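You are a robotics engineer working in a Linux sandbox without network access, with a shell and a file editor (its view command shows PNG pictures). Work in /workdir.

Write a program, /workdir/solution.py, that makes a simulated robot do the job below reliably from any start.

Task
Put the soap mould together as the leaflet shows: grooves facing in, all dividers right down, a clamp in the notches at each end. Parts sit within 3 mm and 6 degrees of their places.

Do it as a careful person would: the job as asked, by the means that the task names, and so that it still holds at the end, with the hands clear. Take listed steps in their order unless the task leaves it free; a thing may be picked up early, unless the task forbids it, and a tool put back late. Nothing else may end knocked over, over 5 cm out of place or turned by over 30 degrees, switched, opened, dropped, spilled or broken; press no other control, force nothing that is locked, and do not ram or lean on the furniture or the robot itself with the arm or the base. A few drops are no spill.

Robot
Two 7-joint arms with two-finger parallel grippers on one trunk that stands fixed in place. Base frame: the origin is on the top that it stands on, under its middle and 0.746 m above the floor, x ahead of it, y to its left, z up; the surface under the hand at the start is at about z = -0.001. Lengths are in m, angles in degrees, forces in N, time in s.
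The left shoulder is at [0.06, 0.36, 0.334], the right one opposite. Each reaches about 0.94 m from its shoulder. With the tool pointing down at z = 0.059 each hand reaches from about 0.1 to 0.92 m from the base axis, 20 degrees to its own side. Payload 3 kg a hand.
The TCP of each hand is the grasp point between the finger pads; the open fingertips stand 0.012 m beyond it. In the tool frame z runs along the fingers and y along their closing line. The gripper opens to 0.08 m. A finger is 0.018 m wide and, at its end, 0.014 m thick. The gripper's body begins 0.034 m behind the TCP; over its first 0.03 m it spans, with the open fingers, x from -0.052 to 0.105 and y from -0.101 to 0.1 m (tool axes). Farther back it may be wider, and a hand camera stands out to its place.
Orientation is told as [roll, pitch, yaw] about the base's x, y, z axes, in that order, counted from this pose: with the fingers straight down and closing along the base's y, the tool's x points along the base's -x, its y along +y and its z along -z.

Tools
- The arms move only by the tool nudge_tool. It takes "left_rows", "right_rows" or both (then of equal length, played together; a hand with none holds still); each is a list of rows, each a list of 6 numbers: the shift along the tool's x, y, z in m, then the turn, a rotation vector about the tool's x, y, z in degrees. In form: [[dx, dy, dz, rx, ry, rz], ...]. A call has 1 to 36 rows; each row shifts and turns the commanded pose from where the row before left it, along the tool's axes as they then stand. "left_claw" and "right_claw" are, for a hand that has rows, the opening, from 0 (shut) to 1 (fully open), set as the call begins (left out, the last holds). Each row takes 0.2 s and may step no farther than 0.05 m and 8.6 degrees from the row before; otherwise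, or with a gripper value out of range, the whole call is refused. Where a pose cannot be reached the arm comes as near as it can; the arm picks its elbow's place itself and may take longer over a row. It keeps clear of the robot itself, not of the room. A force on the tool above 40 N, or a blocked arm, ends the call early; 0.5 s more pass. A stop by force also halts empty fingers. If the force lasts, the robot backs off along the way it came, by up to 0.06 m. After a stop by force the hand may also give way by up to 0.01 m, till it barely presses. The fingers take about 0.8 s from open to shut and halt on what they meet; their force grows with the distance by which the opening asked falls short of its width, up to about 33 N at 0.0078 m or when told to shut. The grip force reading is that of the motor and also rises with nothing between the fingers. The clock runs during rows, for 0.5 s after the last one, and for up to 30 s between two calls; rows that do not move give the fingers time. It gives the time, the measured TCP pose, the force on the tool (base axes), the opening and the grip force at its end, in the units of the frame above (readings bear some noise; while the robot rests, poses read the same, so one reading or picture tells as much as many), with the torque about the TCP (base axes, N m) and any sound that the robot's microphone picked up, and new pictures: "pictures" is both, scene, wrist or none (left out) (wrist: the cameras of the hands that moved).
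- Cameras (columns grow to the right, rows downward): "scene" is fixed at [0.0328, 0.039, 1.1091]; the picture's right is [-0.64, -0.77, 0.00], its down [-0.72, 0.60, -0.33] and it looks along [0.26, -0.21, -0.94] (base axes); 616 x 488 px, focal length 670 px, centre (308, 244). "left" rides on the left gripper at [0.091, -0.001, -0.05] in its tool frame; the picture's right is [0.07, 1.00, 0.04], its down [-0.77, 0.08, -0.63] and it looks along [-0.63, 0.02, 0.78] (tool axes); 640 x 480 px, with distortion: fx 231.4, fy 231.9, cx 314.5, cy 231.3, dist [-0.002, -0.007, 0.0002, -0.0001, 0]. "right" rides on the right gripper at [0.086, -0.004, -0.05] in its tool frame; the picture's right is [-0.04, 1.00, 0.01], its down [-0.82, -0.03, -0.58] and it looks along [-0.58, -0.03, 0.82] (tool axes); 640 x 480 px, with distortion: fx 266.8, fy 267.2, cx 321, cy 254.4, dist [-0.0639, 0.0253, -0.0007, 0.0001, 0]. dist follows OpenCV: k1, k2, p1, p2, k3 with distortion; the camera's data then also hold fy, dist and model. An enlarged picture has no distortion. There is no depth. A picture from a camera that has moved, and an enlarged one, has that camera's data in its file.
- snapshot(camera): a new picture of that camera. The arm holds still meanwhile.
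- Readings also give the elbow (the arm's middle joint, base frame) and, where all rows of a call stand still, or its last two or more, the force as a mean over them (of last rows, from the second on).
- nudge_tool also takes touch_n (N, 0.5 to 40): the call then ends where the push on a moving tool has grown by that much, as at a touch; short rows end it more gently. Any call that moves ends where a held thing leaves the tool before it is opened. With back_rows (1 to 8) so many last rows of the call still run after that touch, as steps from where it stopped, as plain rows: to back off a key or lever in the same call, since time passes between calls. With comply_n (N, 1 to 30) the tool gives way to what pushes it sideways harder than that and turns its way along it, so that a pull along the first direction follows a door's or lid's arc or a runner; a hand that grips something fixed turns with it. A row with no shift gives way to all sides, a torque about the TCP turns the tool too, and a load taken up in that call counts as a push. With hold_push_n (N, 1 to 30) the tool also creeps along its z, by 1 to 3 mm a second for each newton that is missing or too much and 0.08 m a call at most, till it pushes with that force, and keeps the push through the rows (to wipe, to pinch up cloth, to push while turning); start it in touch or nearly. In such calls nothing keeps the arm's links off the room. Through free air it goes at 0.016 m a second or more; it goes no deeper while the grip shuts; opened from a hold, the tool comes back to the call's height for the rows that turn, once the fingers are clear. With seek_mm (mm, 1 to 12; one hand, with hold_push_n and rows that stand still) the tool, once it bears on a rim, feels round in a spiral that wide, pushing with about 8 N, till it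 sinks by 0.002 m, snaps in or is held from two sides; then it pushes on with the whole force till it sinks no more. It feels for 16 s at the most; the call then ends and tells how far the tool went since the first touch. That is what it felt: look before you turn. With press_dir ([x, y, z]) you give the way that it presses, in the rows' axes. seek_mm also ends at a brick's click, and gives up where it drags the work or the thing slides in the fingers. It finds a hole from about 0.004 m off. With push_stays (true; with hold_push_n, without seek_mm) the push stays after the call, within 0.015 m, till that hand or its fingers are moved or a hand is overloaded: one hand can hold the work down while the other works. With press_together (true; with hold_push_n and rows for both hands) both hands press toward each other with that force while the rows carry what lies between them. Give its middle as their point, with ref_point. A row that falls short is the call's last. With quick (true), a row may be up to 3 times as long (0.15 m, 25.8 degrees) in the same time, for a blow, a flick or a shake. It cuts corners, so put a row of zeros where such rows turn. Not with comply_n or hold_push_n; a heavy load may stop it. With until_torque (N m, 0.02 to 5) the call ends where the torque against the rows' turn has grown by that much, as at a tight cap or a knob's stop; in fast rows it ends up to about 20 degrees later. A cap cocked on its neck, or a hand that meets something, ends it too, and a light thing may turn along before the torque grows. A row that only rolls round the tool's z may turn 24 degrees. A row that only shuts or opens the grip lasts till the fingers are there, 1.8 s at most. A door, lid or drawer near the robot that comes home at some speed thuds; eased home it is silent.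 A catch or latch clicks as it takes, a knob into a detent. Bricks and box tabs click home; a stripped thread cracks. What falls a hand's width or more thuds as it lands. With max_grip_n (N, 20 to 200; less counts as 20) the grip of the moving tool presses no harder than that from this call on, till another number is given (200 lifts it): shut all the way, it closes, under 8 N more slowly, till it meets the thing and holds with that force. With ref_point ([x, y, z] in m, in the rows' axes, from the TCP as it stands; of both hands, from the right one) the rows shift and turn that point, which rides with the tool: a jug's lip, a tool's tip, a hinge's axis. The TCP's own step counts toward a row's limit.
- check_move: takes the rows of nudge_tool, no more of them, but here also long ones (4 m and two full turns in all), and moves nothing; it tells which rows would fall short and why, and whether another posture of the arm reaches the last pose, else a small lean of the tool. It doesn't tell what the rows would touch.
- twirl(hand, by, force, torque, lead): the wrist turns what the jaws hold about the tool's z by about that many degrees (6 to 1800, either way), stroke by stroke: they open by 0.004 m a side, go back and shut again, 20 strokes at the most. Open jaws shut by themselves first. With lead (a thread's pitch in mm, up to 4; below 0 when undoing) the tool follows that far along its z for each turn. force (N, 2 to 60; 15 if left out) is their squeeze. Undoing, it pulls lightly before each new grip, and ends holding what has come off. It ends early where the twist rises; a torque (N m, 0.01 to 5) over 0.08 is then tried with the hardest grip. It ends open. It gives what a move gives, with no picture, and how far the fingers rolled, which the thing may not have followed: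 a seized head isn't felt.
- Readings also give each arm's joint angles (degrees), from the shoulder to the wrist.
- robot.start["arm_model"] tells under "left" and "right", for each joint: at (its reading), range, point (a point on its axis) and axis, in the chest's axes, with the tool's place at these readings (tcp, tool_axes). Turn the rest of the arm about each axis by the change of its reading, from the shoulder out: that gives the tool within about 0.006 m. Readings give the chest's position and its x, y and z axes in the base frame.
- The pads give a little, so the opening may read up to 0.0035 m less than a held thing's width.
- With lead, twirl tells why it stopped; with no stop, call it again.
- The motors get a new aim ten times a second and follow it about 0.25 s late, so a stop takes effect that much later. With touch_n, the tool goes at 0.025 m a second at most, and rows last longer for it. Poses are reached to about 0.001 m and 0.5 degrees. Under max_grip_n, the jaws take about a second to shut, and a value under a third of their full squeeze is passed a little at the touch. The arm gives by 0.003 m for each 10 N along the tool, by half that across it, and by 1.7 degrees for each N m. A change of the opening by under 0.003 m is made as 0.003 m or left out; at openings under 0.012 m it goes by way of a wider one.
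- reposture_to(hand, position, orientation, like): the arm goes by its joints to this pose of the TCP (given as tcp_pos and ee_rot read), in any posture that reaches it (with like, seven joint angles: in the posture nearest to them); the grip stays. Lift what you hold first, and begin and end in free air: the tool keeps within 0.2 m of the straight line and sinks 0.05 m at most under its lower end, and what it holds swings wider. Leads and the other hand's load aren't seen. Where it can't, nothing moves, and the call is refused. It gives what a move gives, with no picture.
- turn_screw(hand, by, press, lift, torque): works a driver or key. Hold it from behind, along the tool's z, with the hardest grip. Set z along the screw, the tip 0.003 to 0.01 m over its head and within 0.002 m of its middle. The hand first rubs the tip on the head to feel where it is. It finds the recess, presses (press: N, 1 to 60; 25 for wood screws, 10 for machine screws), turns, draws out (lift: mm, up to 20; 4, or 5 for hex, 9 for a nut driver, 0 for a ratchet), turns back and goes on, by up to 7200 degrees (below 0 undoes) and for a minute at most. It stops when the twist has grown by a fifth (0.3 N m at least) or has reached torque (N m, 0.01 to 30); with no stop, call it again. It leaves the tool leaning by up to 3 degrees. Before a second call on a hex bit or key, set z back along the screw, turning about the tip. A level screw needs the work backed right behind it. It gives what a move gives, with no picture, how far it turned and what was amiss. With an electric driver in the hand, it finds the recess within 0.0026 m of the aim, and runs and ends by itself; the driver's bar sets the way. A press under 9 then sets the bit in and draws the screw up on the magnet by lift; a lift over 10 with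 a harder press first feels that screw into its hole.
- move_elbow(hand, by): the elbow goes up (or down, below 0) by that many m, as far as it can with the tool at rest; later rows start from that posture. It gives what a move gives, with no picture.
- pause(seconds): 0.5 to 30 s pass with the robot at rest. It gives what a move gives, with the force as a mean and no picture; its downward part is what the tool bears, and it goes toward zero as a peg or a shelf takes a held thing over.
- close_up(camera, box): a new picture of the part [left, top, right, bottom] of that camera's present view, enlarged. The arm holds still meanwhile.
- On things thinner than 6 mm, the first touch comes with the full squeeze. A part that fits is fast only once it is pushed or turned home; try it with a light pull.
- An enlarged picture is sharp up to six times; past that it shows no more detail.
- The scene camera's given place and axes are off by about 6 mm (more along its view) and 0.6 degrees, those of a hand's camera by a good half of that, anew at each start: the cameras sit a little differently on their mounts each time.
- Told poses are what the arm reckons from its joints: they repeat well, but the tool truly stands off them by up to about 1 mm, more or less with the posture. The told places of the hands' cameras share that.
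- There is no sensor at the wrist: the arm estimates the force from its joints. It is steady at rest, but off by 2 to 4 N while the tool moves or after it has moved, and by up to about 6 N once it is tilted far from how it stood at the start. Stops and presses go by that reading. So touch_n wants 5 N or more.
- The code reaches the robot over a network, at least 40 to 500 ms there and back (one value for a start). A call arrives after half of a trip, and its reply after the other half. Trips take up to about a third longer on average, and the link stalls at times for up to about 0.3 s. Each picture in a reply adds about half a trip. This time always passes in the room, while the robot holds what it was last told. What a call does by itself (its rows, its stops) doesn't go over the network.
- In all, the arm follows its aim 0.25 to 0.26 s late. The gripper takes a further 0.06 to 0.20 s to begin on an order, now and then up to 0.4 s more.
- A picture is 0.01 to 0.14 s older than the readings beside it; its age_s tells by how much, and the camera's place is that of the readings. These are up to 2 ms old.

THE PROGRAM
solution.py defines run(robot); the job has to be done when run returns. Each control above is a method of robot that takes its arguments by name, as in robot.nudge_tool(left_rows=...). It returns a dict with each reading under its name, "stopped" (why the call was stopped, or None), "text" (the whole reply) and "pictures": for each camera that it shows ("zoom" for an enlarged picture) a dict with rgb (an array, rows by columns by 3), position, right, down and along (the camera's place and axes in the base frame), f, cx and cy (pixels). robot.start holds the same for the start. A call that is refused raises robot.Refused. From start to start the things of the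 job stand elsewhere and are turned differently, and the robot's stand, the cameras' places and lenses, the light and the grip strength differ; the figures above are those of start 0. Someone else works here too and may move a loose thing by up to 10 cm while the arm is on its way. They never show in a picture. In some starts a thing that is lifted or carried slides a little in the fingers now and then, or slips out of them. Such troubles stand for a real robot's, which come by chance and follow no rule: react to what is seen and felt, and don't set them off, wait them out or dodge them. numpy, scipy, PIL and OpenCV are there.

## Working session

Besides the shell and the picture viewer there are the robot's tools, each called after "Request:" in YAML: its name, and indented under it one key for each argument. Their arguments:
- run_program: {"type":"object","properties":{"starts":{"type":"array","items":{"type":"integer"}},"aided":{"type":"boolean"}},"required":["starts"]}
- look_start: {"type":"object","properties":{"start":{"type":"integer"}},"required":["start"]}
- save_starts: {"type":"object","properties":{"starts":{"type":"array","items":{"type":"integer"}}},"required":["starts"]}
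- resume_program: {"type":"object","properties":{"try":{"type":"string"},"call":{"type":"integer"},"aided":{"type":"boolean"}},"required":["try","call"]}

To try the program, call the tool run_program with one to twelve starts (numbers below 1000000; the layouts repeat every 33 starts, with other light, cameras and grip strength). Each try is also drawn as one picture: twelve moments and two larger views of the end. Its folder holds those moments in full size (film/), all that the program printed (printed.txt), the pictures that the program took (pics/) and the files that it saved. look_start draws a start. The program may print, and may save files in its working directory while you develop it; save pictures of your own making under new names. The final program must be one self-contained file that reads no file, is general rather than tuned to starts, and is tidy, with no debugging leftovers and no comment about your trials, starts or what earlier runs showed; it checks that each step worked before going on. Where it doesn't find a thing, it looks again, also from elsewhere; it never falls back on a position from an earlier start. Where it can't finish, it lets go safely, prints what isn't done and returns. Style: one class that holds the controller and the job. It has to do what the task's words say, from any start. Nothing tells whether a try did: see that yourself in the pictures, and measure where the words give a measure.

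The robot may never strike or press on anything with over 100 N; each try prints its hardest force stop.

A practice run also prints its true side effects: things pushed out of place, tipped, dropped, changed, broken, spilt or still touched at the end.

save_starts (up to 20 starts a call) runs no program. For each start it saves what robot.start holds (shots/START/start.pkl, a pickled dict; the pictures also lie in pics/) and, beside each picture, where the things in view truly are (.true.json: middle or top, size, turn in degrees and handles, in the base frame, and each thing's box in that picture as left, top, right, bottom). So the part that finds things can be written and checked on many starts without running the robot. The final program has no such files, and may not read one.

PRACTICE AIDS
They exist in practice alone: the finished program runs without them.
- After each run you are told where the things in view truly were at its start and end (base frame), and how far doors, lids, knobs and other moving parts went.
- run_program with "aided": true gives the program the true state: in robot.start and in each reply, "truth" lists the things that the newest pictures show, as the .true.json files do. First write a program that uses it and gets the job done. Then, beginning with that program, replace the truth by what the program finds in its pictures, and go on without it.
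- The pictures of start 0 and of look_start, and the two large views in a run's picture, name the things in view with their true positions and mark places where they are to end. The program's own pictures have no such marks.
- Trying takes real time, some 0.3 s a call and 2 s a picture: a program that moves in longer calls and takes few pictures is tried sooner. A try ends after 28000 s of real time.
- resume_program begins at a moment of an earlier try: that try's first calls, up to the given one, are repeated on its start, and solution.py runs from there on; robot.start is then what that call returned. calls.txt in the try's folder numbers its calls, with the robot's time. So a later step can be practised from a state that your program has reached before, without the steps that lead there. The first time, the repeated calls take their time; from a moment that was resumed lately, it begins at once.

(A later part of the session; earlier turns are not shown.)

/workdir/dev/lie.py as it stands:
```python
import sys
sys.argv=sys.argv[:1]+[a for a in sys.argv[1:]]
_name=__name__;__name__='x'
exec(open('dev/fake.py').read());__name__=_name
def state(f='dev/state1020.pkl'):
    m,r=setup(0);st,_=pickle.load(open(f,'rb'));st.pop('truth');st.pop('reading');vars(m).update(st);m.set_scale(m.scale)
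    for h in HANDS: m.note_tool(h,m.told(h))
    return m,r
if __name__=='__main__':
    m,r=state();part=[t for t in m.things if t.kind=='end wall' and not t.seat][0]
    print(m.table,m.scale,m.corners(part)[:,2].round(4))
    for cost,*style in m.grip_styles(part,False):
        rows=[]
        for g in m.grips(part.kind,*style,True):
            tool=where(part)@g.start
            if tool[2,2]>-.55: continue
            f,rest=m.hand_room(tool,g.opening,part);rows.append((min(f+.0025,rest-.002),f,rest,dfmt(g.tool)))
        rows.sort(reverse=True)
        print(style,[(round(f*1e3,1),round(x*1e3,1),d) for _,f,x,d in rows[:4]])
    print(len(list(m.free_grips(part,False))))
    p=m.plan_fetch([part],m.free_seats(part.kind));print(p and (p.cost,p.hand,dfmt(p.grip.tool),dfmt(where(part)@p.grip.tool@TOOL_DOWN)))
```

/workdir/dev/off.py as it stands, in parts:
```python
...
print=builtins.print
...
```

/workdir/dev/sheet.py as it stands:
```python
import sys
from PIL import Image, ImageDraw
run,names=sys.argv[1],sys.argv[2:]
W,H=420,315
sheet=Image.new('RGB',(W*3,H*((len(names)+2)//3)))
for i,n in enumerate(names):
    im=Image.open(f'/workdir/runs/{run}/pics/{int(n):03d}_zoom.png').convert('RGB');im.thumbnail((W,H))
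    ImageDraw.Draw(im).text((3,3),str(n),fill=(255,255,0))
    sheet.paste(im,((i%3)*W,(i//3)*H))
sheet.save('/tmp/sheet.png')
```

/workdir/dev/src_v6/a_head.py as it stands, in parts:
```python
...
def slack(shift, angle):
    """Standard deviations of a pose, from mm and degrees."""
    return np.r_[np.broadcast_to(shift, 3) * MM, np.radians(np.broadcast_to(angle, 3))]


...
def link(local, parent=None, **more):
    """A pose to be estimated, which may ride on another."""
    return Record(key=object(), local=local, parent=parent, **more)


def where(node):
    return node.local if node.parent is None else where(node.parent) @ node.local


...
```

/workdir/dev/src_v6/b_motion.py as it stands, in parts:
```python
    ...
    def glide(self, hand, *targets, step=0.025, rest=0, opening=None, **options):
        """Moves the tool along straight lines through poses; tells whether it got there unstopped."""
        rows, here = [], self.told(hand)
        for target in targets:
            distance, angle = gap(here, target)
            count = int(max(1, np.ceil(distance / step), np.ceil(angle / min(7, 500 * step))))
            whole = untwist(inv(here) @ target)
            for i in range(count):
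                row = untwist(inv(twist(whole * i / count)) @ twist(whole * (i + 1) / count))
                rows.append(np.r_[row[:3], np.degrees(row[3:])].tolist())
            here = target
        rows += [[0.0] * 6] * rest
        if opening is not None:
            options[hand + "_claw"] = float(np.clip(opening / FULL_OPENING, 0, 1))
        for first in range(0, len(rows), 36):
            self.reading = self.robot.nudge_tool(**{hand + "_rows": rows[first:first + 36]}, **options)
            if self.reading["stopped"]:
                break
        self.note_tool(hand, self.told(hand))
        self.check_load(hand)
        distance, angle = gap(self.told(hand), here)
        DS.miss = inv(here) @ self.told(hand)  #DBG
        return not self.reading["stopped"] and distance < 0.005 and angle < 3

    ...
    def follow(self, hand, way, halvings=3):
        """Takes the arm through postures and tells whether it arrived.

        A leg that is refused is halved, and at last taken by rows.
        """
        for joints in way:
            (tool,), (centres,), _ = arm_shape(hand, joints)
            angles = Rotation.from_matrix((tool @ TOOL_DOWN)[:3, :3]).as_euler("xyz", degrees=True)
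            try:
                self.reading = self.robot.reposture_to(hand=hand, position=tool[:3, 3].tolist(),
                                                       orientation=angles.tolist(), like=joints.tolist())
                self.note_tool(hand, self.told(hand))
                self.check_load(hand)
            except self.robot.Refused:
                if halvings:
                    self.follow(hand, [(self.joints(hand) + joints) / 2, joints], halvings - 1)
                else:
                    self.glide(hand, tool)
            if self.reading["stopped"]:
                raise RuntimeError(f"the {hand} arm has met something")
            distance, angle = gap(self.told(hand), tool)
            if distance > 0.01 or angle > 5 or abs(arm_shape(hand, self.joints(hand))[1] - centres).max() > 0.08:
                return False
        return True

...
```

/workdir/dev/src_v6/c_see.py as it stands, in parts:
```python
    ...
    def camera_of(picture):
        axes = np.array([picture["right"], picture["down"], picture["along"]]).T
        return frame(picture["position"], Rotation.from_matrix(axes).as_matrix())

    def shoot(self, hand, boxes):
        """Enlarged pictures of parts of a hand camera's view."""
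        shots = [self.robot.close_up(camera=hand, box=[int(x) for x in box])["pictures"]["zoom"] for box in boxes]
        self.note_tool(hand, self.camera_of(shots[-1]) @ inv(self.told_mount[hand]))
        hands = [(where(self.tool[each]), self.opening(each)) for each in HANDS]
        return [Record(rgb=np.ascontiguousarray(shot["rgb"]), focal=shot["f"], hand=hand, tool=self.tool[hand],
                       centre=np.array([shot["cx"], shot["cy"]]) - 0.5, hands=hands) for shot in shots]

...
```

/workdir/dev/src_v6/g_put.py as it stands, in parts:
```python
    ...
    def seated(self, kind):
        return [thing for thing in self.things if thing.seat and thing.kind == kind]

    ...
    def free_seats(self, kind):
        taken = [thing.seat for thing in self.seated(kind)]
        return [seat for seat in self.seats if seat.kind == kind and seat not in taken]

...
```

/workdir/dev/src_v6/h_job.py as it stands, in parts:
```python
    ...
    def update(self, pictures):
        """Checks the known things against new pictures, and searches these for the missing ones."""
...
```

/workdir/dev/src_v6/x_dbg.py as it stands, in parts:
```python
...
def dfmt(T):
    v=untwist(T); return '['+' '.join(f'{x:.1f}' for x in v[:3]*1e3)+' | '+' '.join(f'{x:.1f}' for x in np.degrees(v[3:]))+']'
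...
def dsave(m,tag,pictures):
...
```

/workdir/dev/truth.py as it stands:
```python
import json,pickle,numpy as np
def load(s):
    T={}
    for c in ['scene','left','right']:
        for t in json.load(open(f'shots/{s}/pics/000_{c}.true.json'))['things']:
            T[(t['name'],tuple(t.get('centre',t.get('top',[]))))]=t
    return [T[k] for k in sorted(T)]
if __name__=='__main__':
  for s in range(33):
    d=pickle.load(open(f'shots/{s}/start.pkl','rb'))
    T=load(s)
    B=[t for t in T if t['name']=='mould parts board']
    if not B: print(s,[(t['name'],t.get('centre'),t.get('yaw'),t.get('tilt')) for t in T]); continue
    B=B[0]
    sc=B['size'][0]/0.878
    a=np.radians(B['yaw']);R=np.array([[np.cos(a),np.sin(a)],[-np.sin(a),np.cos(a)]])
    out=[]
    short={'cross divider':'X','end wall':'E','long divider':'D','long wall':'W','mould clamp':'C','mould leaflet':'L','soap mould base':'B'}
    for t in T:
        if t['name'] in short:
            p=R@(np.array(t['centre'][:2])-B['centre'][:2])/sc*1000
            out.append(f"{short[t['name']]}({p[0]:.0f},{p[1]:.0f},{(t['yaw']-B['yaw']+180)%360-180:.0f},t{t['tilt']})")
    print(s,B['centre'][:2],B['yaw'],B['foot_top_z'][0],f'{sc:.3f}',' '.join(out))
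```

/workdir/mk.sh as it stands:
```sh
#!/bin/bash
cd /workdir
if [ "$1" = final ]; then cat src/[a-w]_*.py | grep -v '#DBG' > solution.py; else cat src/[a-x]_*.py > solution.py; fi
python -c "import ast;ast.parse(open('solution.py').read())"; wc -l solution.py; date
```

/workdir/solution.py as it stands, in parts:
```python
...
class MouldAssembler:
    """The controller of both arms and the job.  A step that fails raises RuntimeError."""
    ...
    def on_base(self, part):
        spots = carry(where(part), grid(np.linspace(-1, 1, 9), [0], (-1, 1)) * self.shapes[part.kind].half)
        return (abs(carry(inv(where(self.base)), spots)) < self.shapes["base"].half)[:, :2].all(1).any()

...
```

View /tmp/sheet.png

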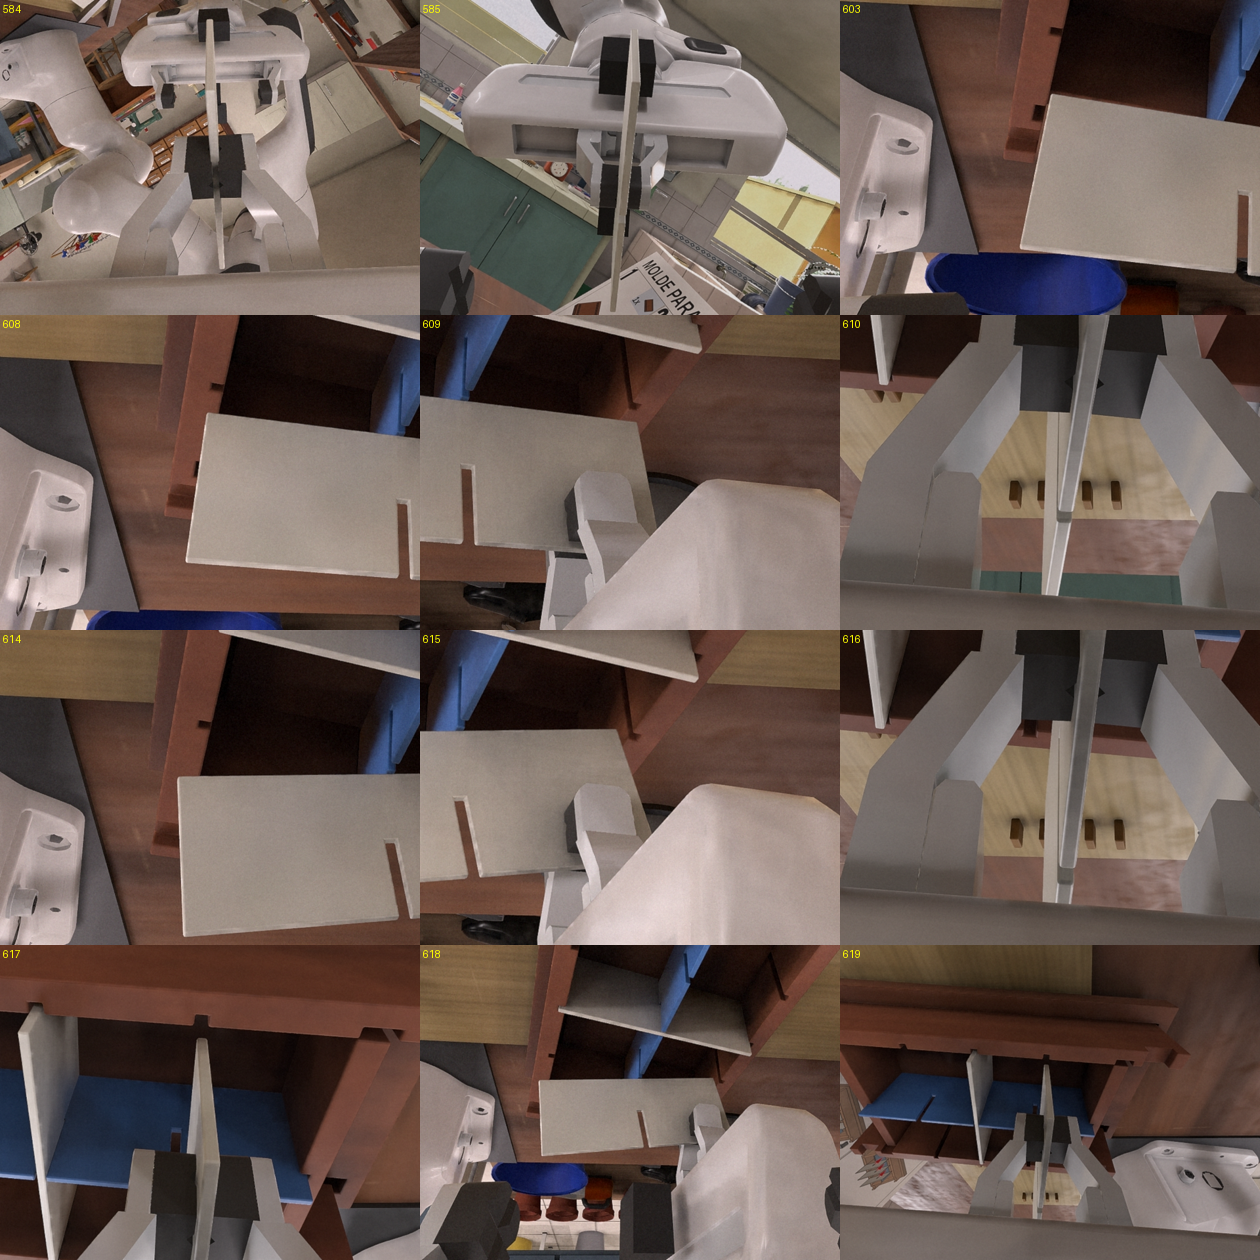

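```bash
cd /workdir && python dev/sheet.py 056_start1986 530 540 542 544 546 548 550 553 569 698 700 702; ls runs/056_start1986/pics | grep png | sed 's/_zoom.png//' | sort -n | awk '$1>660 && $1<760' | tr '\n' ' '
```

```text
661 662 663 665 666 667 668 670 671 672 673 675 676 677 678 680 681 682 683 685 686 687 688 690 691 692 693 696 697 698 699 701 702 703 704 715 718 720 722 724 726 737 754 756 758 Traceback (most recent call last):
  File "/workdir/dev/sheet.py", line 7, in <module>
    im=Image.open(f'/workdir/runs/{run}/pics/{int(n):03d}_zoom.png').convert('RGB');im.thumbnail((W,H))
       ~~~~~~~~~~^^^^^^^^^^^^^^^^^^^^^^^^^^^^^^^^^^^^^^^^^^^^^^^^^^^
    fp = builtins.open(filename, "rb")
FileNotFoundError: [Errno 2] No such file or directory: '/workdir/runs/056_start1986/pics/700_zoom.png'
```

View /tmp/sheet.png

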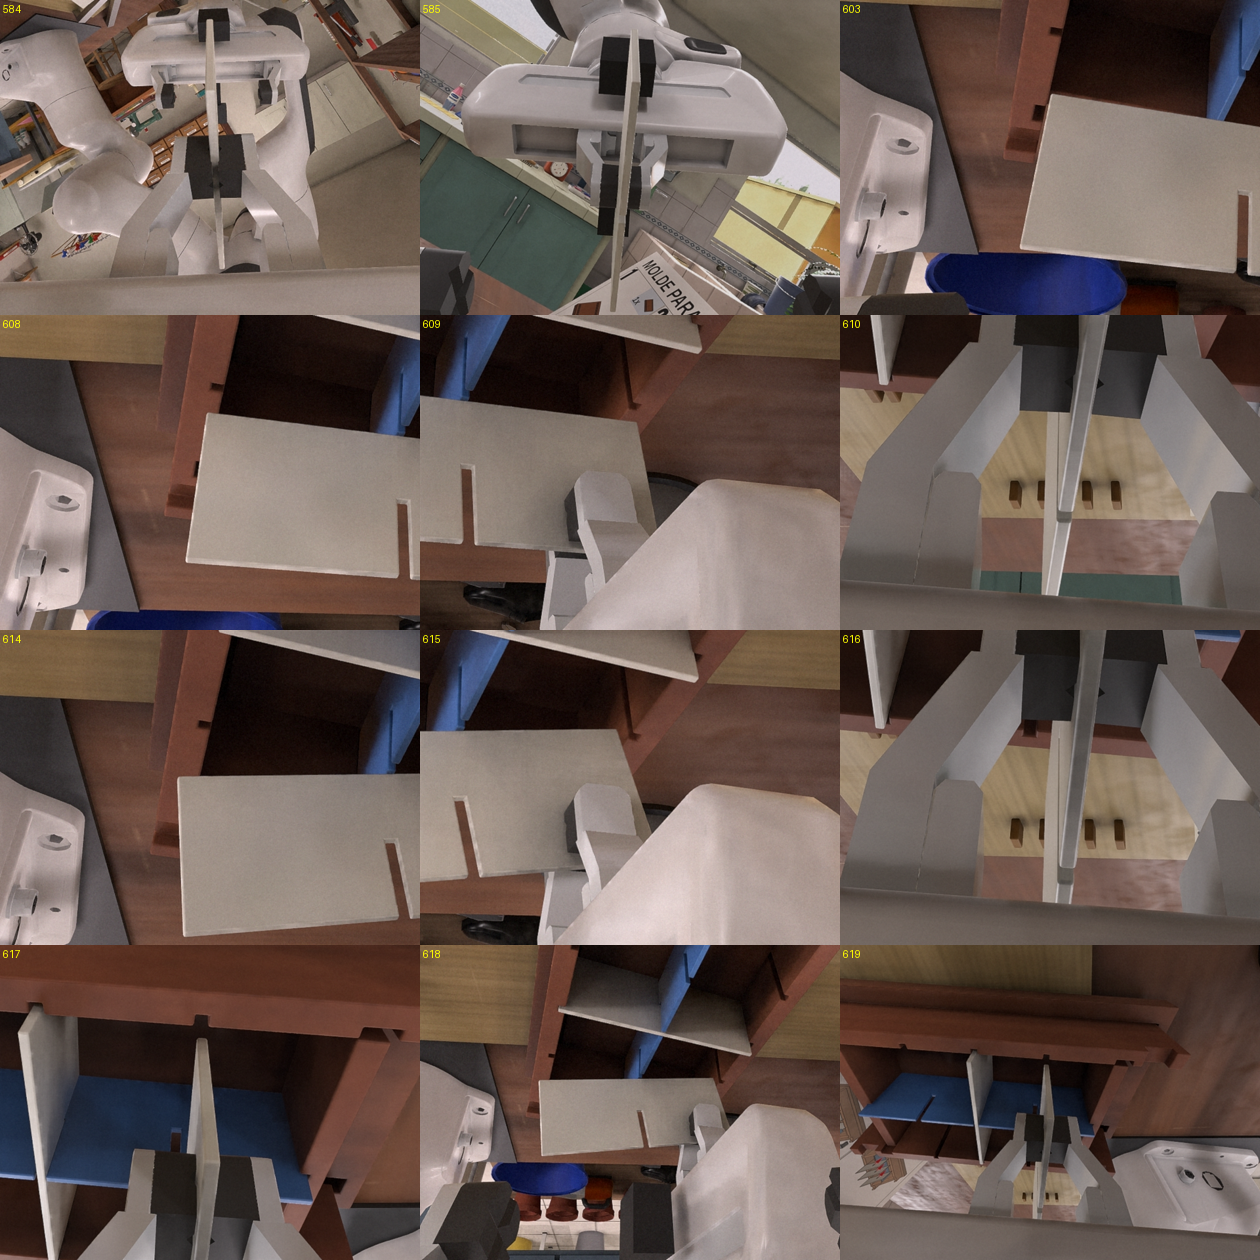

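```bash
cd /workdir && python dev/sheet.py 056_start1986 530 540 542 544 546 548 686 701 702 715 718 722
```

```text
(no output)
```

View /tmp/sheet.png

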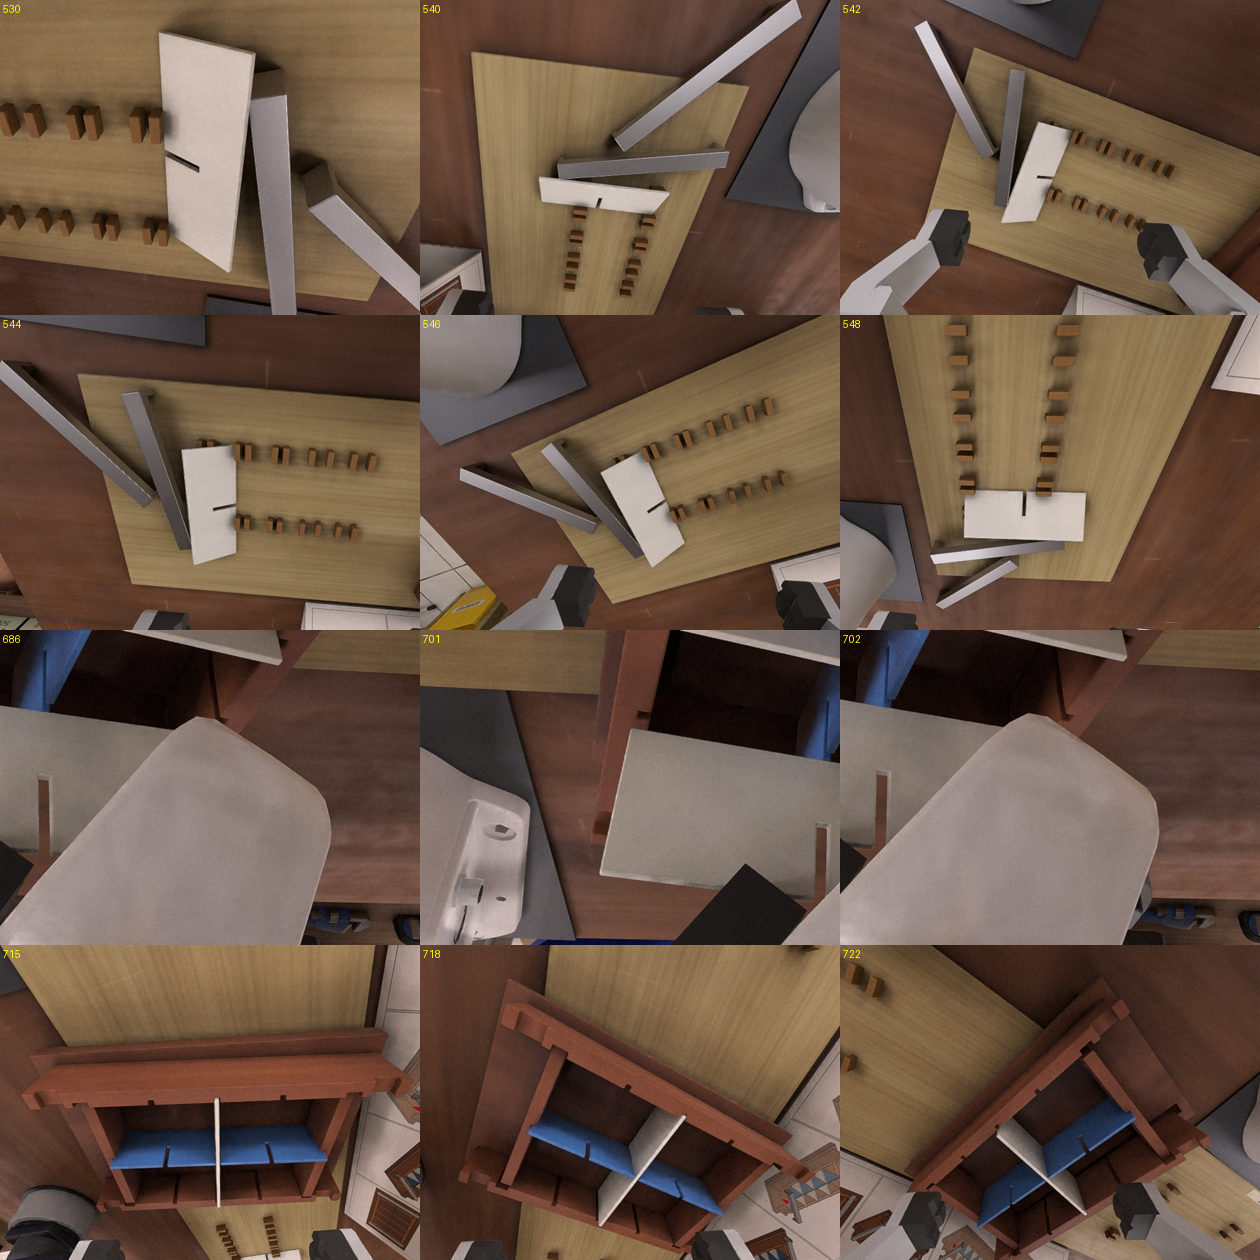

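```bash
cd /workdir && python dev/sheet.py 056_start1986 522 523 525 553 559 561 563 565 567 569; sed -n 475,530p runs/056_start1986/calls.txt | tr '\n' ';' | sed 's/reposture_to/r/g;s/close_up/c/g;s/nudge_tool/n/g'; cat runs/056_start1986/pics/569_zoom.json | head -c 600
```

```text
475 706.5 s c;476 706.7 s c;477 707.0 s c;478 707.2 s c;479 712.5 s r;480 714.7 s r;481 716.6 s r;482 719.0 s r;483 719.2 s c;484 721.5 s n;485 722.4 s n;486 723.2 s n;487 724.7 s r;488 726.7 s r;489 728.6 s r;490 729.9 s r;491 733.2 s r;492 733.3 s c;493 737.2 s r;494 737.4 s c;495 739.9 s r;496 740.0 s c;497 741.5 s r;498 741.6 s c;499 744.8 s r;500 744.9 s c;501 748.7 s r;502 748.9 s c;503 752.2 s r;504 754.5 s r;505 754.7 s c;506 757.6 s r;507 760.3 s r;508 763.8 s r;509 766.8 s r;510 766.9 s c;511 770.4 s r;512 770.6 s c;513 772.1 s r;514 772.2 s c;515 775.0 s r;516 775.2 s c;517 779.9 s r;518 780.1 s c;519 785.6 s r;520 785.7 s c;521 789.8 s n;522 791.7 s n;523 793.5 s n;524 794.7 s n;525 796.6 s n;526 798.2 s n;527 802.5 s r;528 804.7 s r;529 806.4 s r;530 807.8 s r;{"position": [0.3361, 0.209, 0.2248], "right": [0.9791, -0.2024, 0.0212], "down": [-0.1814, -0.8207, 0.5418], "along": [-0.0922, -0.5343, -0.8402], "f": 626.2, "cx": 302.6, "cy": 263.1, "age_s": 0.026}
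```

View /tmp/sheet.png

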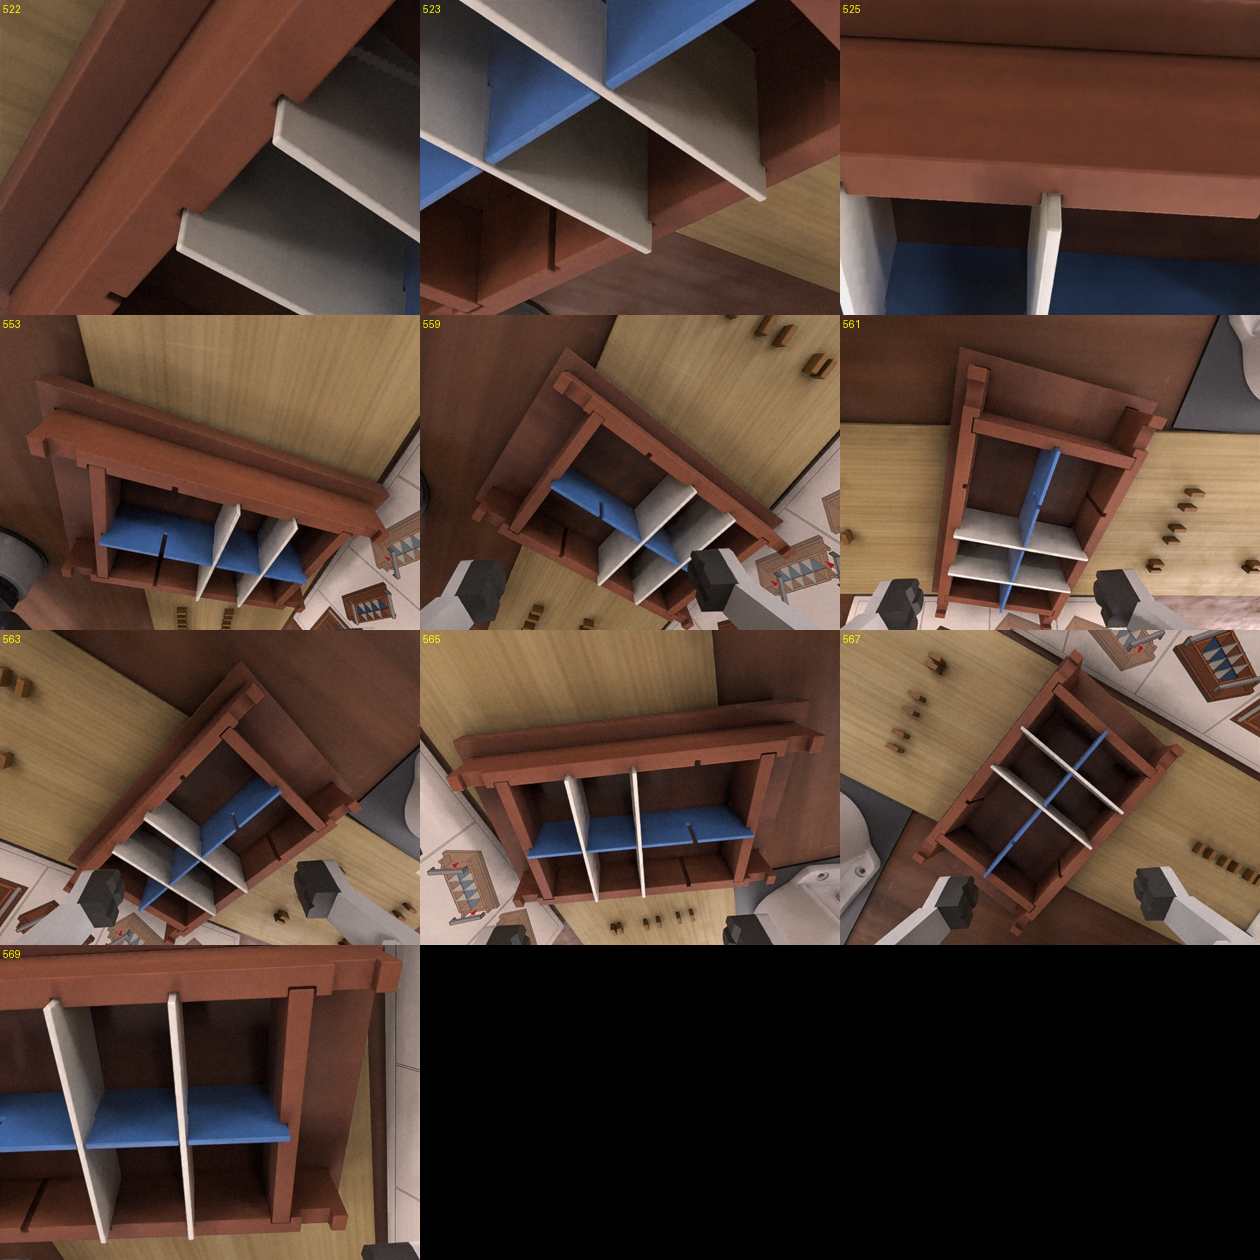

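```bash
cd /workdir && ./mk.sh && cat >> solution.py <<'E'
_grasp=MouldAssembler.grasp
def grasp(m,hand,part,grip):
    if part.kind=='clamp' or part.kind=='cross divider' and m.on_base(part) and not any(m.held.values()):
        dsave(m,'stop',[]);raise KeyError('stop')
    _grasp(m,hand,part,grip)
MouldAssembler.grasp=grasp
E
```

```text
1794 solution.py
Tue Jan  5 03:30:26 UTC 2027
```

Request:
run_program:
  starts: [1986]
  aided: true

```text
start 1986: the program ran to its end; ended at 709 s after 499 calls; force stops 0; side effects: none; picture: runs/057_start1986/film.png
truly, at the start (base frame, m): soap mould base middle [0.263, 0.112, 0.017], turned 171.0 degrees; long wall middle [0.279, 0.384, 0.033], turned 93.0 degrees; end wall middle [0.273, -0.106, 0.029], turned 3.0 degrees; mould clamp middle [0.273, -0.294, 0.022], turned -76.0 degrees; long wall middle [0.23, 0.382, 0.033], turned -87.0 degrees; end wall middle [0.275, -0.146, 0.029], turned -177.0 degrees; mould clamp middle [0.246, -0.368, 0.016], turned 138.0 degrees; long divider middle [0.336, 0.377, 0.034], turned -87.0 degrees; cross divider middle [0.277, -0.183, 0.034], turned 3.0 degrees; cross divider middle [0.279, -0.218, 0.034], turned 3.0 degrees; cross divider middle [0.301, -0.247, 0.033], turned 1.0 degrees; mould leaflet middle [0.526, 0.089, 0.13], turned -87.0 degrees; carboy pump middle [0.921, 0.074, 0.259], slid to -0.0 (shut 0.0, open 0.03); mould parts board middle [0.294, 0.078, 0.008], turned -87.0 degrees; lantern button middle [0.842, -0.47, 0.161], slid to -0.0 (shut 0.0, open 0.005)
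truly, at the end (base frame, m): soap mould base middle [0.263, 0.112, 0.017], turned 171.0 degrees; long wall middle [0.252, 0.046, 0.043], turned -9.0 degrees; mould clamp middle [0.272, -0.293, 0.022], turned -75.0 degrees; long wall middle [0.274, 0.178, 0.044], turned 171.0 degrees; end wall middle [0.167, 0.128, 0.046], turned -99.0 degrees; mould clamp middle [0.246, -0.368, 0.016], turned 138.0 degrees; long divider middle [0.263, 0.112, 0.052], turned 171.0 degrees; cross divider middle [0.263, 0.111, 0.052], turned -99.0 degrees; cross divider middle [0.216, 0.119, 0.052], turned -99.0 degrees; mould parts board middle [0.294, 0.078, 0.008], turned -87.0 degrees; mould leaflet middle [0.526, 0.089, 0.13], turned -87.0 degrees
truly, parts that move: carboy pump slides from 0 (shut) to 30 (open) mm: -0 at the start, -0 to -0 on the way, -0 at the end; lantern button slides from 0 (shut) to 5 (open) mm: -0 at the start, -0 to -0 on the way, -0 at the end; emergency lamp crank turns from 0 (shut) to 360 (open) degrees: 0 at the start, 0 to 0 on the way, 0 at the end
```

```bash
cd /workdir && grep -E "found|Mishap|FETCH|grasp|update|END|SEAT" runs/057_start1986/dbg.txt | cut -c1-150; cat runs/056_start1986/pics/540_zoom.json | wc -c; ls runs/056_start1986/pics | head -8; cat dev/fake.py | head -60
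```

```text
found cross divider 0.75 0.75 660.5 err[0.8 2.4 -0.4 | 0.1 6.6 179.7]
found long wall 0.75 0.75 1226.5 err[2.8 -1.4 -0.7 | 0.1 -0.0 -0.3]
found cross divider 0.74 0.78 628.5 err[0.5 1.9 -0.4 | 0.3 6.0 179.7]
found long wall 0.73 0.73 1346.0 err[-2.6 0.8 -0.6 | -0.2 0.0 -0.3]
found long divider 0.72 0.72 882.5 err[-2.7 0.9 -0.8 | -0.1 6.5 179.6]
found end wall 0.7 0.7 745.0 err[1.0 1.9 -0.6 | -0.0 0.1 -0.2]
found end wall 0.7 0.74 631.0 err[-1.0 -2.1 -0.5 | 0.7 -0.0 -0.2]
found cross divider 0.67 0.75 567.0 err[0.4 2.6 0.3 | 10.4 0.1 -0.3]
found clamp 0.65 0.65 562.0 err[-2.7 -1.5 0.5 | -6.3 -0.6 -179.5]
found clamp 0.58 0.69 531.5 err[1.0 2.1 -0.2 | -0.3 0.5 -179.6]
FETCH long wall right 9.3 clock 114.3 real 174 cpu 35 call 76
grasp 2 right long wall 0.73 94.0 [-0.2 0.8 0.1 | 1.4 0.1 0.1]
SEAT True [[-0.2, 0.1, -0.1], [-0.2, 0.0, -0.0]]
FETCH long wall left 20.8 clock 181.6 real 273 cpu 41 call 120
grasp 8 left long wall 0.75 89.5 [0.3 -0.2 0.0 | -0.4 -0.2 -0.1]
!! REFUSED reposture_to it found no way there; nothing moved
SEAT True [[-0.1, -0.8, -0.0], [-0.1, 0.5, 0.1]]
FETCH end wall left 0.1 clock 253.8 real 381 cpu 47 call 171
grasp 14 left end wall 0.81 41.5 [-0.1 -0.1 -0.2 | -0.3 0.1 -0.1]
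SEAT True [[0.5, -0.1, -0.0], [0.5, -0.3, -0.2]]
FETCH end wall right 9.2 clock 315.0 real 484 cpu 55 call 215
grasp 20 right end wall 0.8 44.0 [0.0 0.0 -0.1 | -0.5 -0.1 -0.0]
SEAT True [[0.2, -0.7, -0.1], [0.2, -1.1, -0.2]]
FETCH long divider right 3.4 clock 369.9 real 575 cpu 58 call 258
grasp 26 right long divider 0.91 73.5 [-0.2 0.0 0.1 | 0.2 0.2 0.0]
SEAT True [[-0.4, 0.4, -0.3], [-0.4, -0.2, 0.0]]
FETCH cross divider left 2.4 clock 427.5 real 668 cpu 63 call 302
grasp 32 left cross divider 0.93 42.5 [0.1 -0.1 -0.0 | 0.2 0.1 -0.0]
SEAT True [[0.6, -0.3, 0.1], [0.6, -0.4, 0.1]]
FETCH cross divider right 4.2 clock 484.8 real 780 cpu 70 call 352
grasp 40 right cross divider 0.94 43.0 [0.3 -0.0 0.1 | 0.4 -0.1 -0.1]
SEAT True [[-0.4, -0.1, 0.3], [-0.4, -0.2, -0.1]]
FETCH cross divider left 5.7 clock 544.8 real 888 cpu 75 call 402
grasp 48 left cross divider 0.1 45.5 [0.0 0.0 -0.0 | -0.0 -0.0 0.0]
Mishap: the cross divider is not where it was
update 49 6 base:55/24 cross :17/272 clamp:83/234 clamp:66/252
found cross divider 0.47 0.45 63.0 err[240.1 49.7 -11.2 | -179.9 0.8 0.1]
found cross divider 0.43 0.48 121.0 err[173.2 112.5 -8.4 | -116.9 -121.1 11.2]
found cross divider 0.37 0.28 138.0 err[-134.5 -131.9 -19.4 | -15.9 -4.8 12.8]
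found cross divider 0.33 0.28 259.5 err[-121.8 -94.9 -7.6 | -4.8 5.4 -93.0]
found cross divider 0.84 0.84 308.5 err[-0.3 -0.8 -0.2 | -0.3 -85.7 158.2]
update 50 6 base:61/479 cross :89/156 long w:76/506 cross :92/164 long w:75/488 long d:77/291 end wa:76/130 end wa:75/162 cross :72/21
FETCH cross divider left 37.0 clock 626.8 real 955 cpu 81 call 441
grasp 51 left cross divider 0.89 53.5 [-0.3 -0.1 -0.7 | 0.4 0.1 0.1]
SEAT True [[0.4, 0.3, -0.2], [0.4, -0.6, -0.3]]
FETCH clamp left 6.9 clock 690.6 real 1070 cpu 85 call 494
  File "solution.py", line 1798, in grasp
END real 1079 cpu 85 call 499 BAD [[1.0, 1.0], [1.0, 1.0], [1.0, 1.0], [1.0, 1.0], [1.0, 1.0], [0.0, 1.0], [1.0, 1.0], [1.0, 1.0], [443.0, 66.0], [403
202
000_left.json
000_left.png
000_right.json
000_right.png
000_scene.json
000_scene.png
006_zoom.json
006_zoom.png
exec(open('dev/off.py').read())
DS.save=False
VERB='-v' in sys.argv
LOG=[]
def dbg(*a,**k):
    if VERB: print(*a,**k)
    if a and a[0] in('FETCH',): LOG.append(f'{a[1][0]}{a[1].split()[-1][0]}:{a[2][0]}{a[3]}')
    if a and a[0] in('HANDOVER','PRESS'): LOG.append(a[0])
class Fake:
    class Refused(Exception): pass
    def __init__(s,n):
        s.start=pickle.load(open(f'shots/{n}/start.pkl','rb'));s.q={h:PARKED.copy() for h in HANDS};s.w={h:.08 for h in HANDS};s.m=None;s.minroom=[1,1]
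    def rd(s):
        r={'stopped':None,'text':'','clock':0}
        for h in HANDS:
            T=arm_shape(h,s.q[h])[0][0]
            r.update({h+'_tcp_pos':T[:3,3],h+'_ee_rot':Rotation.from_matrix((T@TOOL_DOWN)[:3,:3]).as_euler('xyz',degrees=True),h+'_joint angles':s.q[h],h+'_gripper_width':s.w[h],h+'_grasp_force':0,h+'_ft_force':[0,0,0]})
        return r
    def nudge_tool(s,**k):
        for h in HANDS:
            if h+'_claw' in k: s.w[h]=k[h+'_claw']*.08 or s.next_w
            T=arm_shape(h,s.q[h])[0][0]
            for row in k.get(h+'_rows',[]):
                if not any(row): continue
                T=T@twist(np.r_[row[:3],np.radians(row[3:])]);J=adjust_arm(h,s.q[h],T)
                if not len(J) or abs(J-s.q[h]).max(1).min()>30: LOG.append('SHORT'*(LOG[-1] not in('SHORT','')));dbg('SHORT',h,s.q[h].round(),T[:3,3].round(3),len(J));break
                s.q[h]=J[norm(J-s.q[h],axis=1).argmin()]
        return s.rd()
    def reposture_to(s,hand,position,orientation,like):
        s.q[hand]=np.array(like);return s.rd()
def setup(n):
    r=Fake(n);m=MouldAssembler(r);m.reading=r.rd();T=load(n);TT=truths(T)
    b=[t for t in T if t['name']=='soap mould base'][0];m.set_scale(b['size'][0]/.29)
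    for h in HANDS: m.note_tool(h,m.told(h))
    def survey():
        m.things=[link(P,kind=k,seat=None,failures=0,presses=0) for k,P in TT]
        m.base=[t for t in m.things if t.kind=='base'][0];m.table=m.base.local[2,3]-m.shapes['base'].half[2]-BOARD_THICKNESS
        L=[t for t in m.things if t.kind=="leaflet"][0];m.bench=pose(*L.local[:2,3],yaw=skew(heading(L.local)));m.note_racks()
        for k in COUNT:
            while m.missing()[k]: m.things.append(link(pose(.4,.45,.04),kind=k,seat=None,failures=0,presses=0))
    def fit(pictures,things,**k):
        for t in things: t.quality=.8;t.seen=100;t.evidence=40
    g=m.grasp
    def grasp(hand,part,grip): r.next_w=grip.width;g(hand,part,grip);r.next_w=0
    p=m.press
    def press(part): p(part);part.local=part.way
    w=m.watch
    def watch(hand,spots,*a):
        w(hand,spots,*a);C=where(m.tool[hand])@m.mount[hand].local
        hid=m.hidden(spots,C[:3,3],[(where(m.tool[h]),m.opening(h)) for h in HANDS],[t for t in m.things if t.kind=='leaflet']).sum()
        LOG.append(f'w{norm(C[:3,3]-spots.mean(0))*100:.0f}'+'!'*hid)
    m.survey=survey;m.fit=fit;m.shoot=lambda h,b:[0];m.grasp=grasp;m.press=press;m.watch=watch
    return m,r
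COUNT0=dict(COUNT)
if __name__=='__main__':
  for n in [int(a) for a in sys.argv[1:] if a!='-v']:
    t=time.time();m,r=setup(n);LOG.clear();MOST_MISHAPS=2
    import io,contextlib
    o=io.StringIO()
    with contextlib.redirect_stdout(sys.stdout if VERB else o): m.work()
```

```bash
cd /workdir && export OPENBLAS_NUM_THREADS=1 && ./mk.sh >/dev/null && cat dev/off.py | head -50 && cat > dev/ghost.py <<'E'
__name__='y'
exec(open('dev/lie.py').read())
import json
from PIL import Image
VERB=True
def pics(m,run,ns,hand):
    out=[]
    for n in ns:
        j=json.load(open(f'runs/{run}/pics/{n:03d}_zoom.json'));rgb=np.array(Image.open(f'runs/{run}/pics/{n:03d}_zoom.png').convert('RGB'))
        T=m.camera_of(j)@inv(m.told_mount[hand])
        out.append(Record(rgb=rgb,focal=j['f'],hand=hand,tool=link(T,told=T,slack=slack(.5,.12)),centre=np.array([j['cx'],j['cy']])-.5,hands=[(T,.08)]))
    return out
for seed in range(int(sys.argv[1]),int(sys.argv[2])):
    m,r=state('runs/057_start1986/d048_pick.pkl');m.random=np.random.default_rng(seed)
    near=min(m.seated('cross divider'),key=lambda t:where(t)[0,3]);s=m.free_seats('cross divider')[0];near.seat,near.way,near.local=s,s.ways[0],s.ways[0]
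    m.update(pics(m,'056_start1986',[540,542,544,546,548,550],sys.argv[3]))
    m.update(pics(m,'056_start1986',[553,559,561,563,565,567],'left'))
    print('==',seed,[(bool(t.seat),dfmt(inv(where(m.base))@where(t))) for t in m.things if t.kind=='cross divider'])
E
python dev/ghost.py 0 3 right 2>&1 | cut -c1-220
```

```text
import sys,pickle,glob,time
sys.path.insert(0,'dev')
from truth import load
exec(''.join(open(f).read() for f in sorted(glob.glob('src/[a-x]_*.py'))))
print=builtins.print
np.set_printoptions(precision=2,suppress=True,linewidth=170)
NAME={'soap mould base':'base','mould clamp':'clamp','mould leaflet':'leaflet'}
def truths(T):
    out=[]
    for t in T:
        k=NAME.get(t['name'],t['name'])
        if k in DESIGN:
            P=pose(*t['centre'],yaw=t['yaw']+90*(k=='clamp'),roll=180*(t['tilt']>170))
            if k=='leaflet': P=P@pose(0,-0.02,0.002,roll=-30)
            out.append((k,P))
    return out
def terr(k,P,TT):
    c=[Q for kk,Q in TT if kk==k]
    if not c: return 'none'
    Q=min(c,key=lambda Q:norm(Q[:3,3]-P[:3,3]));v=untwist(inv(Q)@P)
    return f'{(v[:3]*1e3).round(1)} {np.degrees(v[3:]).round(1)}'
def survey(d):
    D=pickle.load(open(d+'/survey.pkl','rb'))
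    m=MouldAssembler(Record(start=D['start']))
    tools={};P=[]
    for p in D['P']:
        told=p.pop('told');t=tools.setdefault(told.tobytes(),link(told.copy(),told=told,slack=m.tool['left'].slack))
        P.append(Record(tool=t,**p))
    return m,P,truths(load(int(d.split('start')[-1])%33))
def overlay(m,p,things,k=1):
    im=cv2.resize(p.rgb,None,fx=k,fy=k,interpolation=cv2.INTER_CUBIC)
    for t in things:
        tr=m.trace(p,t,{},np.zeros((1,1)))
        if not tr: continue
        sh=m.shapes[t.kind];ag=m.agreement(tr,0*tr.blur,1.3).max(1)
        e=np.dstack([x.reshape(2,-1) for x in m.project(p,where(t),np.r_[sh.middle-sh.arm*.5,sh.middle+sh.arm*.5])[:2]])[:,tr.piece]
        for a,b,g in zip(*((e+.5)*k-.5),ag): cv2.line(im,np.int32(a*16),np.int32(b*16),(255*(1-g),255*g,0),1,cv2.LINE_AA,4)
    return im[::-1,::-1]
def sheet(ims,cols,name='dev/a.png'):
    ims=list(ims)+[ims[0]*0]*(-len(ims)%cols)
    cv2.imwrite(name,np.vstack([np.hstack(ims[i:i+cols]) for i in range(0,len(ims),cols)])[...,::-1])
def plotlines(L,name='dev/b.png'):
    im=np.zeros((600,1500,3),np.uint8)
    for l in L:
        c=cv2.applyColorMap(np.uint8([[np.clip((l[:,2].mean()+.01)/.09*255,0,255)]]),cv2.COLORMAP_JET)[0,0]
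        a,b=np.int32(np.c_[750-l[:,1]*1e3,700-l[:,0]*1e3]*16);cv2.line(im,a,b,c.tolist(),1,cv2.LINE_AA,4)
    cv2.imwrite(name,im)
def state(f):
    st,P=pickle.load(open(glob.glob(f)[0],'rb'))
    m=MouldAssembler.__new__(MouldAssembler);vars(m).update(st);m.set_scale(m.scale)
update 1 6 base:80/100 cross :80/100 long w:80/100 cross :80/100 long w:80/100 long d:80/100 end wa:80/100 end wa:80/100 cross :80/100 clamp:80/100 clamp:80/100
update 2 6 base:80/100 cross :80/100 long w:80/100 cross :80/100 long w:80/100 long d:80/100 end wa:80/100 end wa:80/100 cross :80/100 clamp:80/100 clamp:80/100
== 0 [(True, '[46.8 -0.3 35.7 | -0.1 -0.2 -90.0]'), (True, '[-47.0 0.0 35.6 | 0.0 0.0 90.0]'), (False, '[94.6 -348.6 17.2 | 10.3 1.5 9.8]')]
update 3 6 base:80/100 cross :80/100 long w:80/100 cross :80/100 long w:80/100 long d:80/100 end wa:80/100 end wa:80/100 cross :80/100 clamp:80/100 clamp:80/100
update 4 6 base:80/100 cross :80/100 long w:80/100 cross :80/100 long w:80/100 long d:80/100 end wa:80/100 end wa:80/100 cross :80/100 clamp:80/100 clamp:80/100
== 1 [(True, '[46.8 -0.3 35.7 | -0.1 -0.2 -90.0]'), (True, '[-47.0 0.0 35.6 | 0.0 0.0 90.0]'), (False, '[94.6 -348.6 17.2 | 10.3 1.5 9.8]')]
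update 5 6 base:80/100 cross :80/100 long w:80/100 cross :80/100 long w:80/100 long d:80/100 end wa:80/100 end wa:80/100 cross :80/100 clamp:80/100 clamp:80/100
update 6 6 base:80/100 cross :80/100 long w:80/100 cross :80/100 long w:80/100 long d:80/100 end wa:80/100 end wa:80/100 cross :80/100 clamp:80/100 clamp:80/100
== 2 [(True, '[46.8 -0.3 35.7 | -0.1 -0.2 -90.0]'), (True, '[-47.0 0.0 35.6 | 0.0 0.0 90.0]'), (False, '[94.6 -348.6 17.2 | 10.3 1.5 9.8]')]
```

```bash
cd /workdir && export OPENBLAS_NUM_THREADS=1 && sed -n 47,60p dev/off.py && sed -i "s#exec(open('dev/lie.py').read())#exec(open('dev/off.py').read());DS.save=False#; /near=min/d" dev/ghost.py && python dev/ghost.py 0 3 right 2>&1 | cut -c1-220
```

```text
    cv2.imwrite(name,im)
def state(f):
    st,P=pickle.load(open(glob.glob(f)[0],'rb'))
    m=MouldAssembler.__new__(MouldAssembler);vars(m).update(st);m.set_scale(m.scale)
    for p in P: p.rgb=cv2.imdecode(p.rgb,1)
    return m,P
update 1 6 base:51/22 long w:47/0 cross :19/277 clamp:86/252 clamp:74/250
  choose cross divider [17, 33]
found cross divider 0.5 0.67 92.0 [448.8 -60.9 24.0 | -110.1 -115.9 26.6]
update 2 6 base:59/474 cross :89/148 long w:76/482 cross :87/156 long w:75/492 long d:75/262 end wa:85/132 end wa:85/160 cross :41/60
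  choose cross divider [0, 4]
found cross divider 0.44 0.45 81.0 [154.5 322.0 31.3 | -125.4 120.4 -5.7]
  choose cross divider [2, -2]
found cross divider 0.38 0.4 102.5 [154.9 315.5 30.9 | 7.9 -2.6 -87.7]
  choose cross divider [28, 33]
found cross divider 0.55 0.61 93.5 [325.9 102.0 58.0 | -95.9 112.3 -42.2]
== 0 [(True, '[47.1 0.3 35.5 | 0.1 -0.2 -89.8]'), (True, '[0.4 0.0 35.6 | -0.6 -0.5 89.8]'), (False, '[64.2 0.9 40.6 | -104.0 103.7 -38.4]')]
update 3 6 base:52/22 long w:45/0 cross :19/277 clamp:86/252 clamp:74/250
  choose cross divider [32, 33]
found cross divider 0.51 0.67 92.0 [448.8 -60.9 24.0 | -110.1 -115.9 26.7]
update 4 6 base:59/474 cross :89/148 long w:76/482 cross :87/156 long w:75/492 long d:75/262 end wa:85/132 end wa:85/160 cross :41/59
  choose cross divider [1, 4]
found cross divider 0.44 0.44 81.5 [154.5 320.8 31.0 | -125.2 120.4 -5.9]
  choose cross divider [2, -4]
found cross divider 0.38 0.42 96.5 [154.7 317.2 31.6 | 7.1 -4.2 -87.8]
  choose cross divider [42, 40]
found cross divider 0.49 0.48 255.0 [286.1 108.1 76.2 | -65.7 76.9 -75.8]
  choose cross divider [2, 3]
found cross divider 0.48 0.45 60.0 [153.9 340.0 32.1 | -124.7 120.5 -5.2]
  choose cross divider [-4, -4]
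found cross divider 0.38 0.43 257.5 [291.6 107.2 95.7 | 32.3 -37.9 -93.4]
  choose cross divider [27, 31]
found cross divider 0.35 0.61 93.5 [326.0 102.0 58.0 | -95.8 112.2 -42.4]
== 1 [(True, '[47.1 0.3 35.5 | 0.1 -0.2 -89.8]'), (True, '[0.4 0.0 35.6 | -0.6 -0.5 89.8]'), (False, '[64.2 0.9 40.6 | -103.9 103.5 -38.5]')]
update 5 6 base:52/22 long w:45/0 cross :19/277 clamp:86/252 clamp:74/250
  choose cross divider [18, 33]
found cross divider 0.5 0.67 92.0 [448.8 -60.9 24.0 | -110.2 -115.9 26.6]
update 6 6 base:59/474 cross :89/148 long w:76/482 cross :87/156 long w:75/492 long d:75/262 end wa:85/132 end wa:85/160 cross :41/59
  choose cross divider [3, 4]
found cross divider 0.44 0.44 80.5 [154.5 320.3 31.1 | -125.3 120.3 -6.0]
  choose cross divider [0, -5]
found cross divider 0.38 0.41 106.5 [155.0 309.0 31.1 | 6.9 -4.5 -87.8]
  choose cross divider [-3, -11]
found cross divider 0.31 0.29 110.5 [416.3 -39.1 32.2 | 14.5 -16.0 -86.8]
  choose cross divider [33, 30]
found cross divider 0.49 0.38 201.5 [285.8 108.1 74.7 | -71.9 84.7 -69.7]
  choose cross divider [27, 30]
found cross divider 0.43 0.61 93.5 [325.9 102.0 58.0 | -95.9 112.3 -42.3]
== 2 [(True, '[47.1 0.3 35.5 | 0.1 -0.2 -89.9]'), (True, '[0.4 0.0 35.6 | -0.6 -0.5 89.8]'), (False, '[64.2 0.9 40.6 | -104.0 103.6 -38.4]')]
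```

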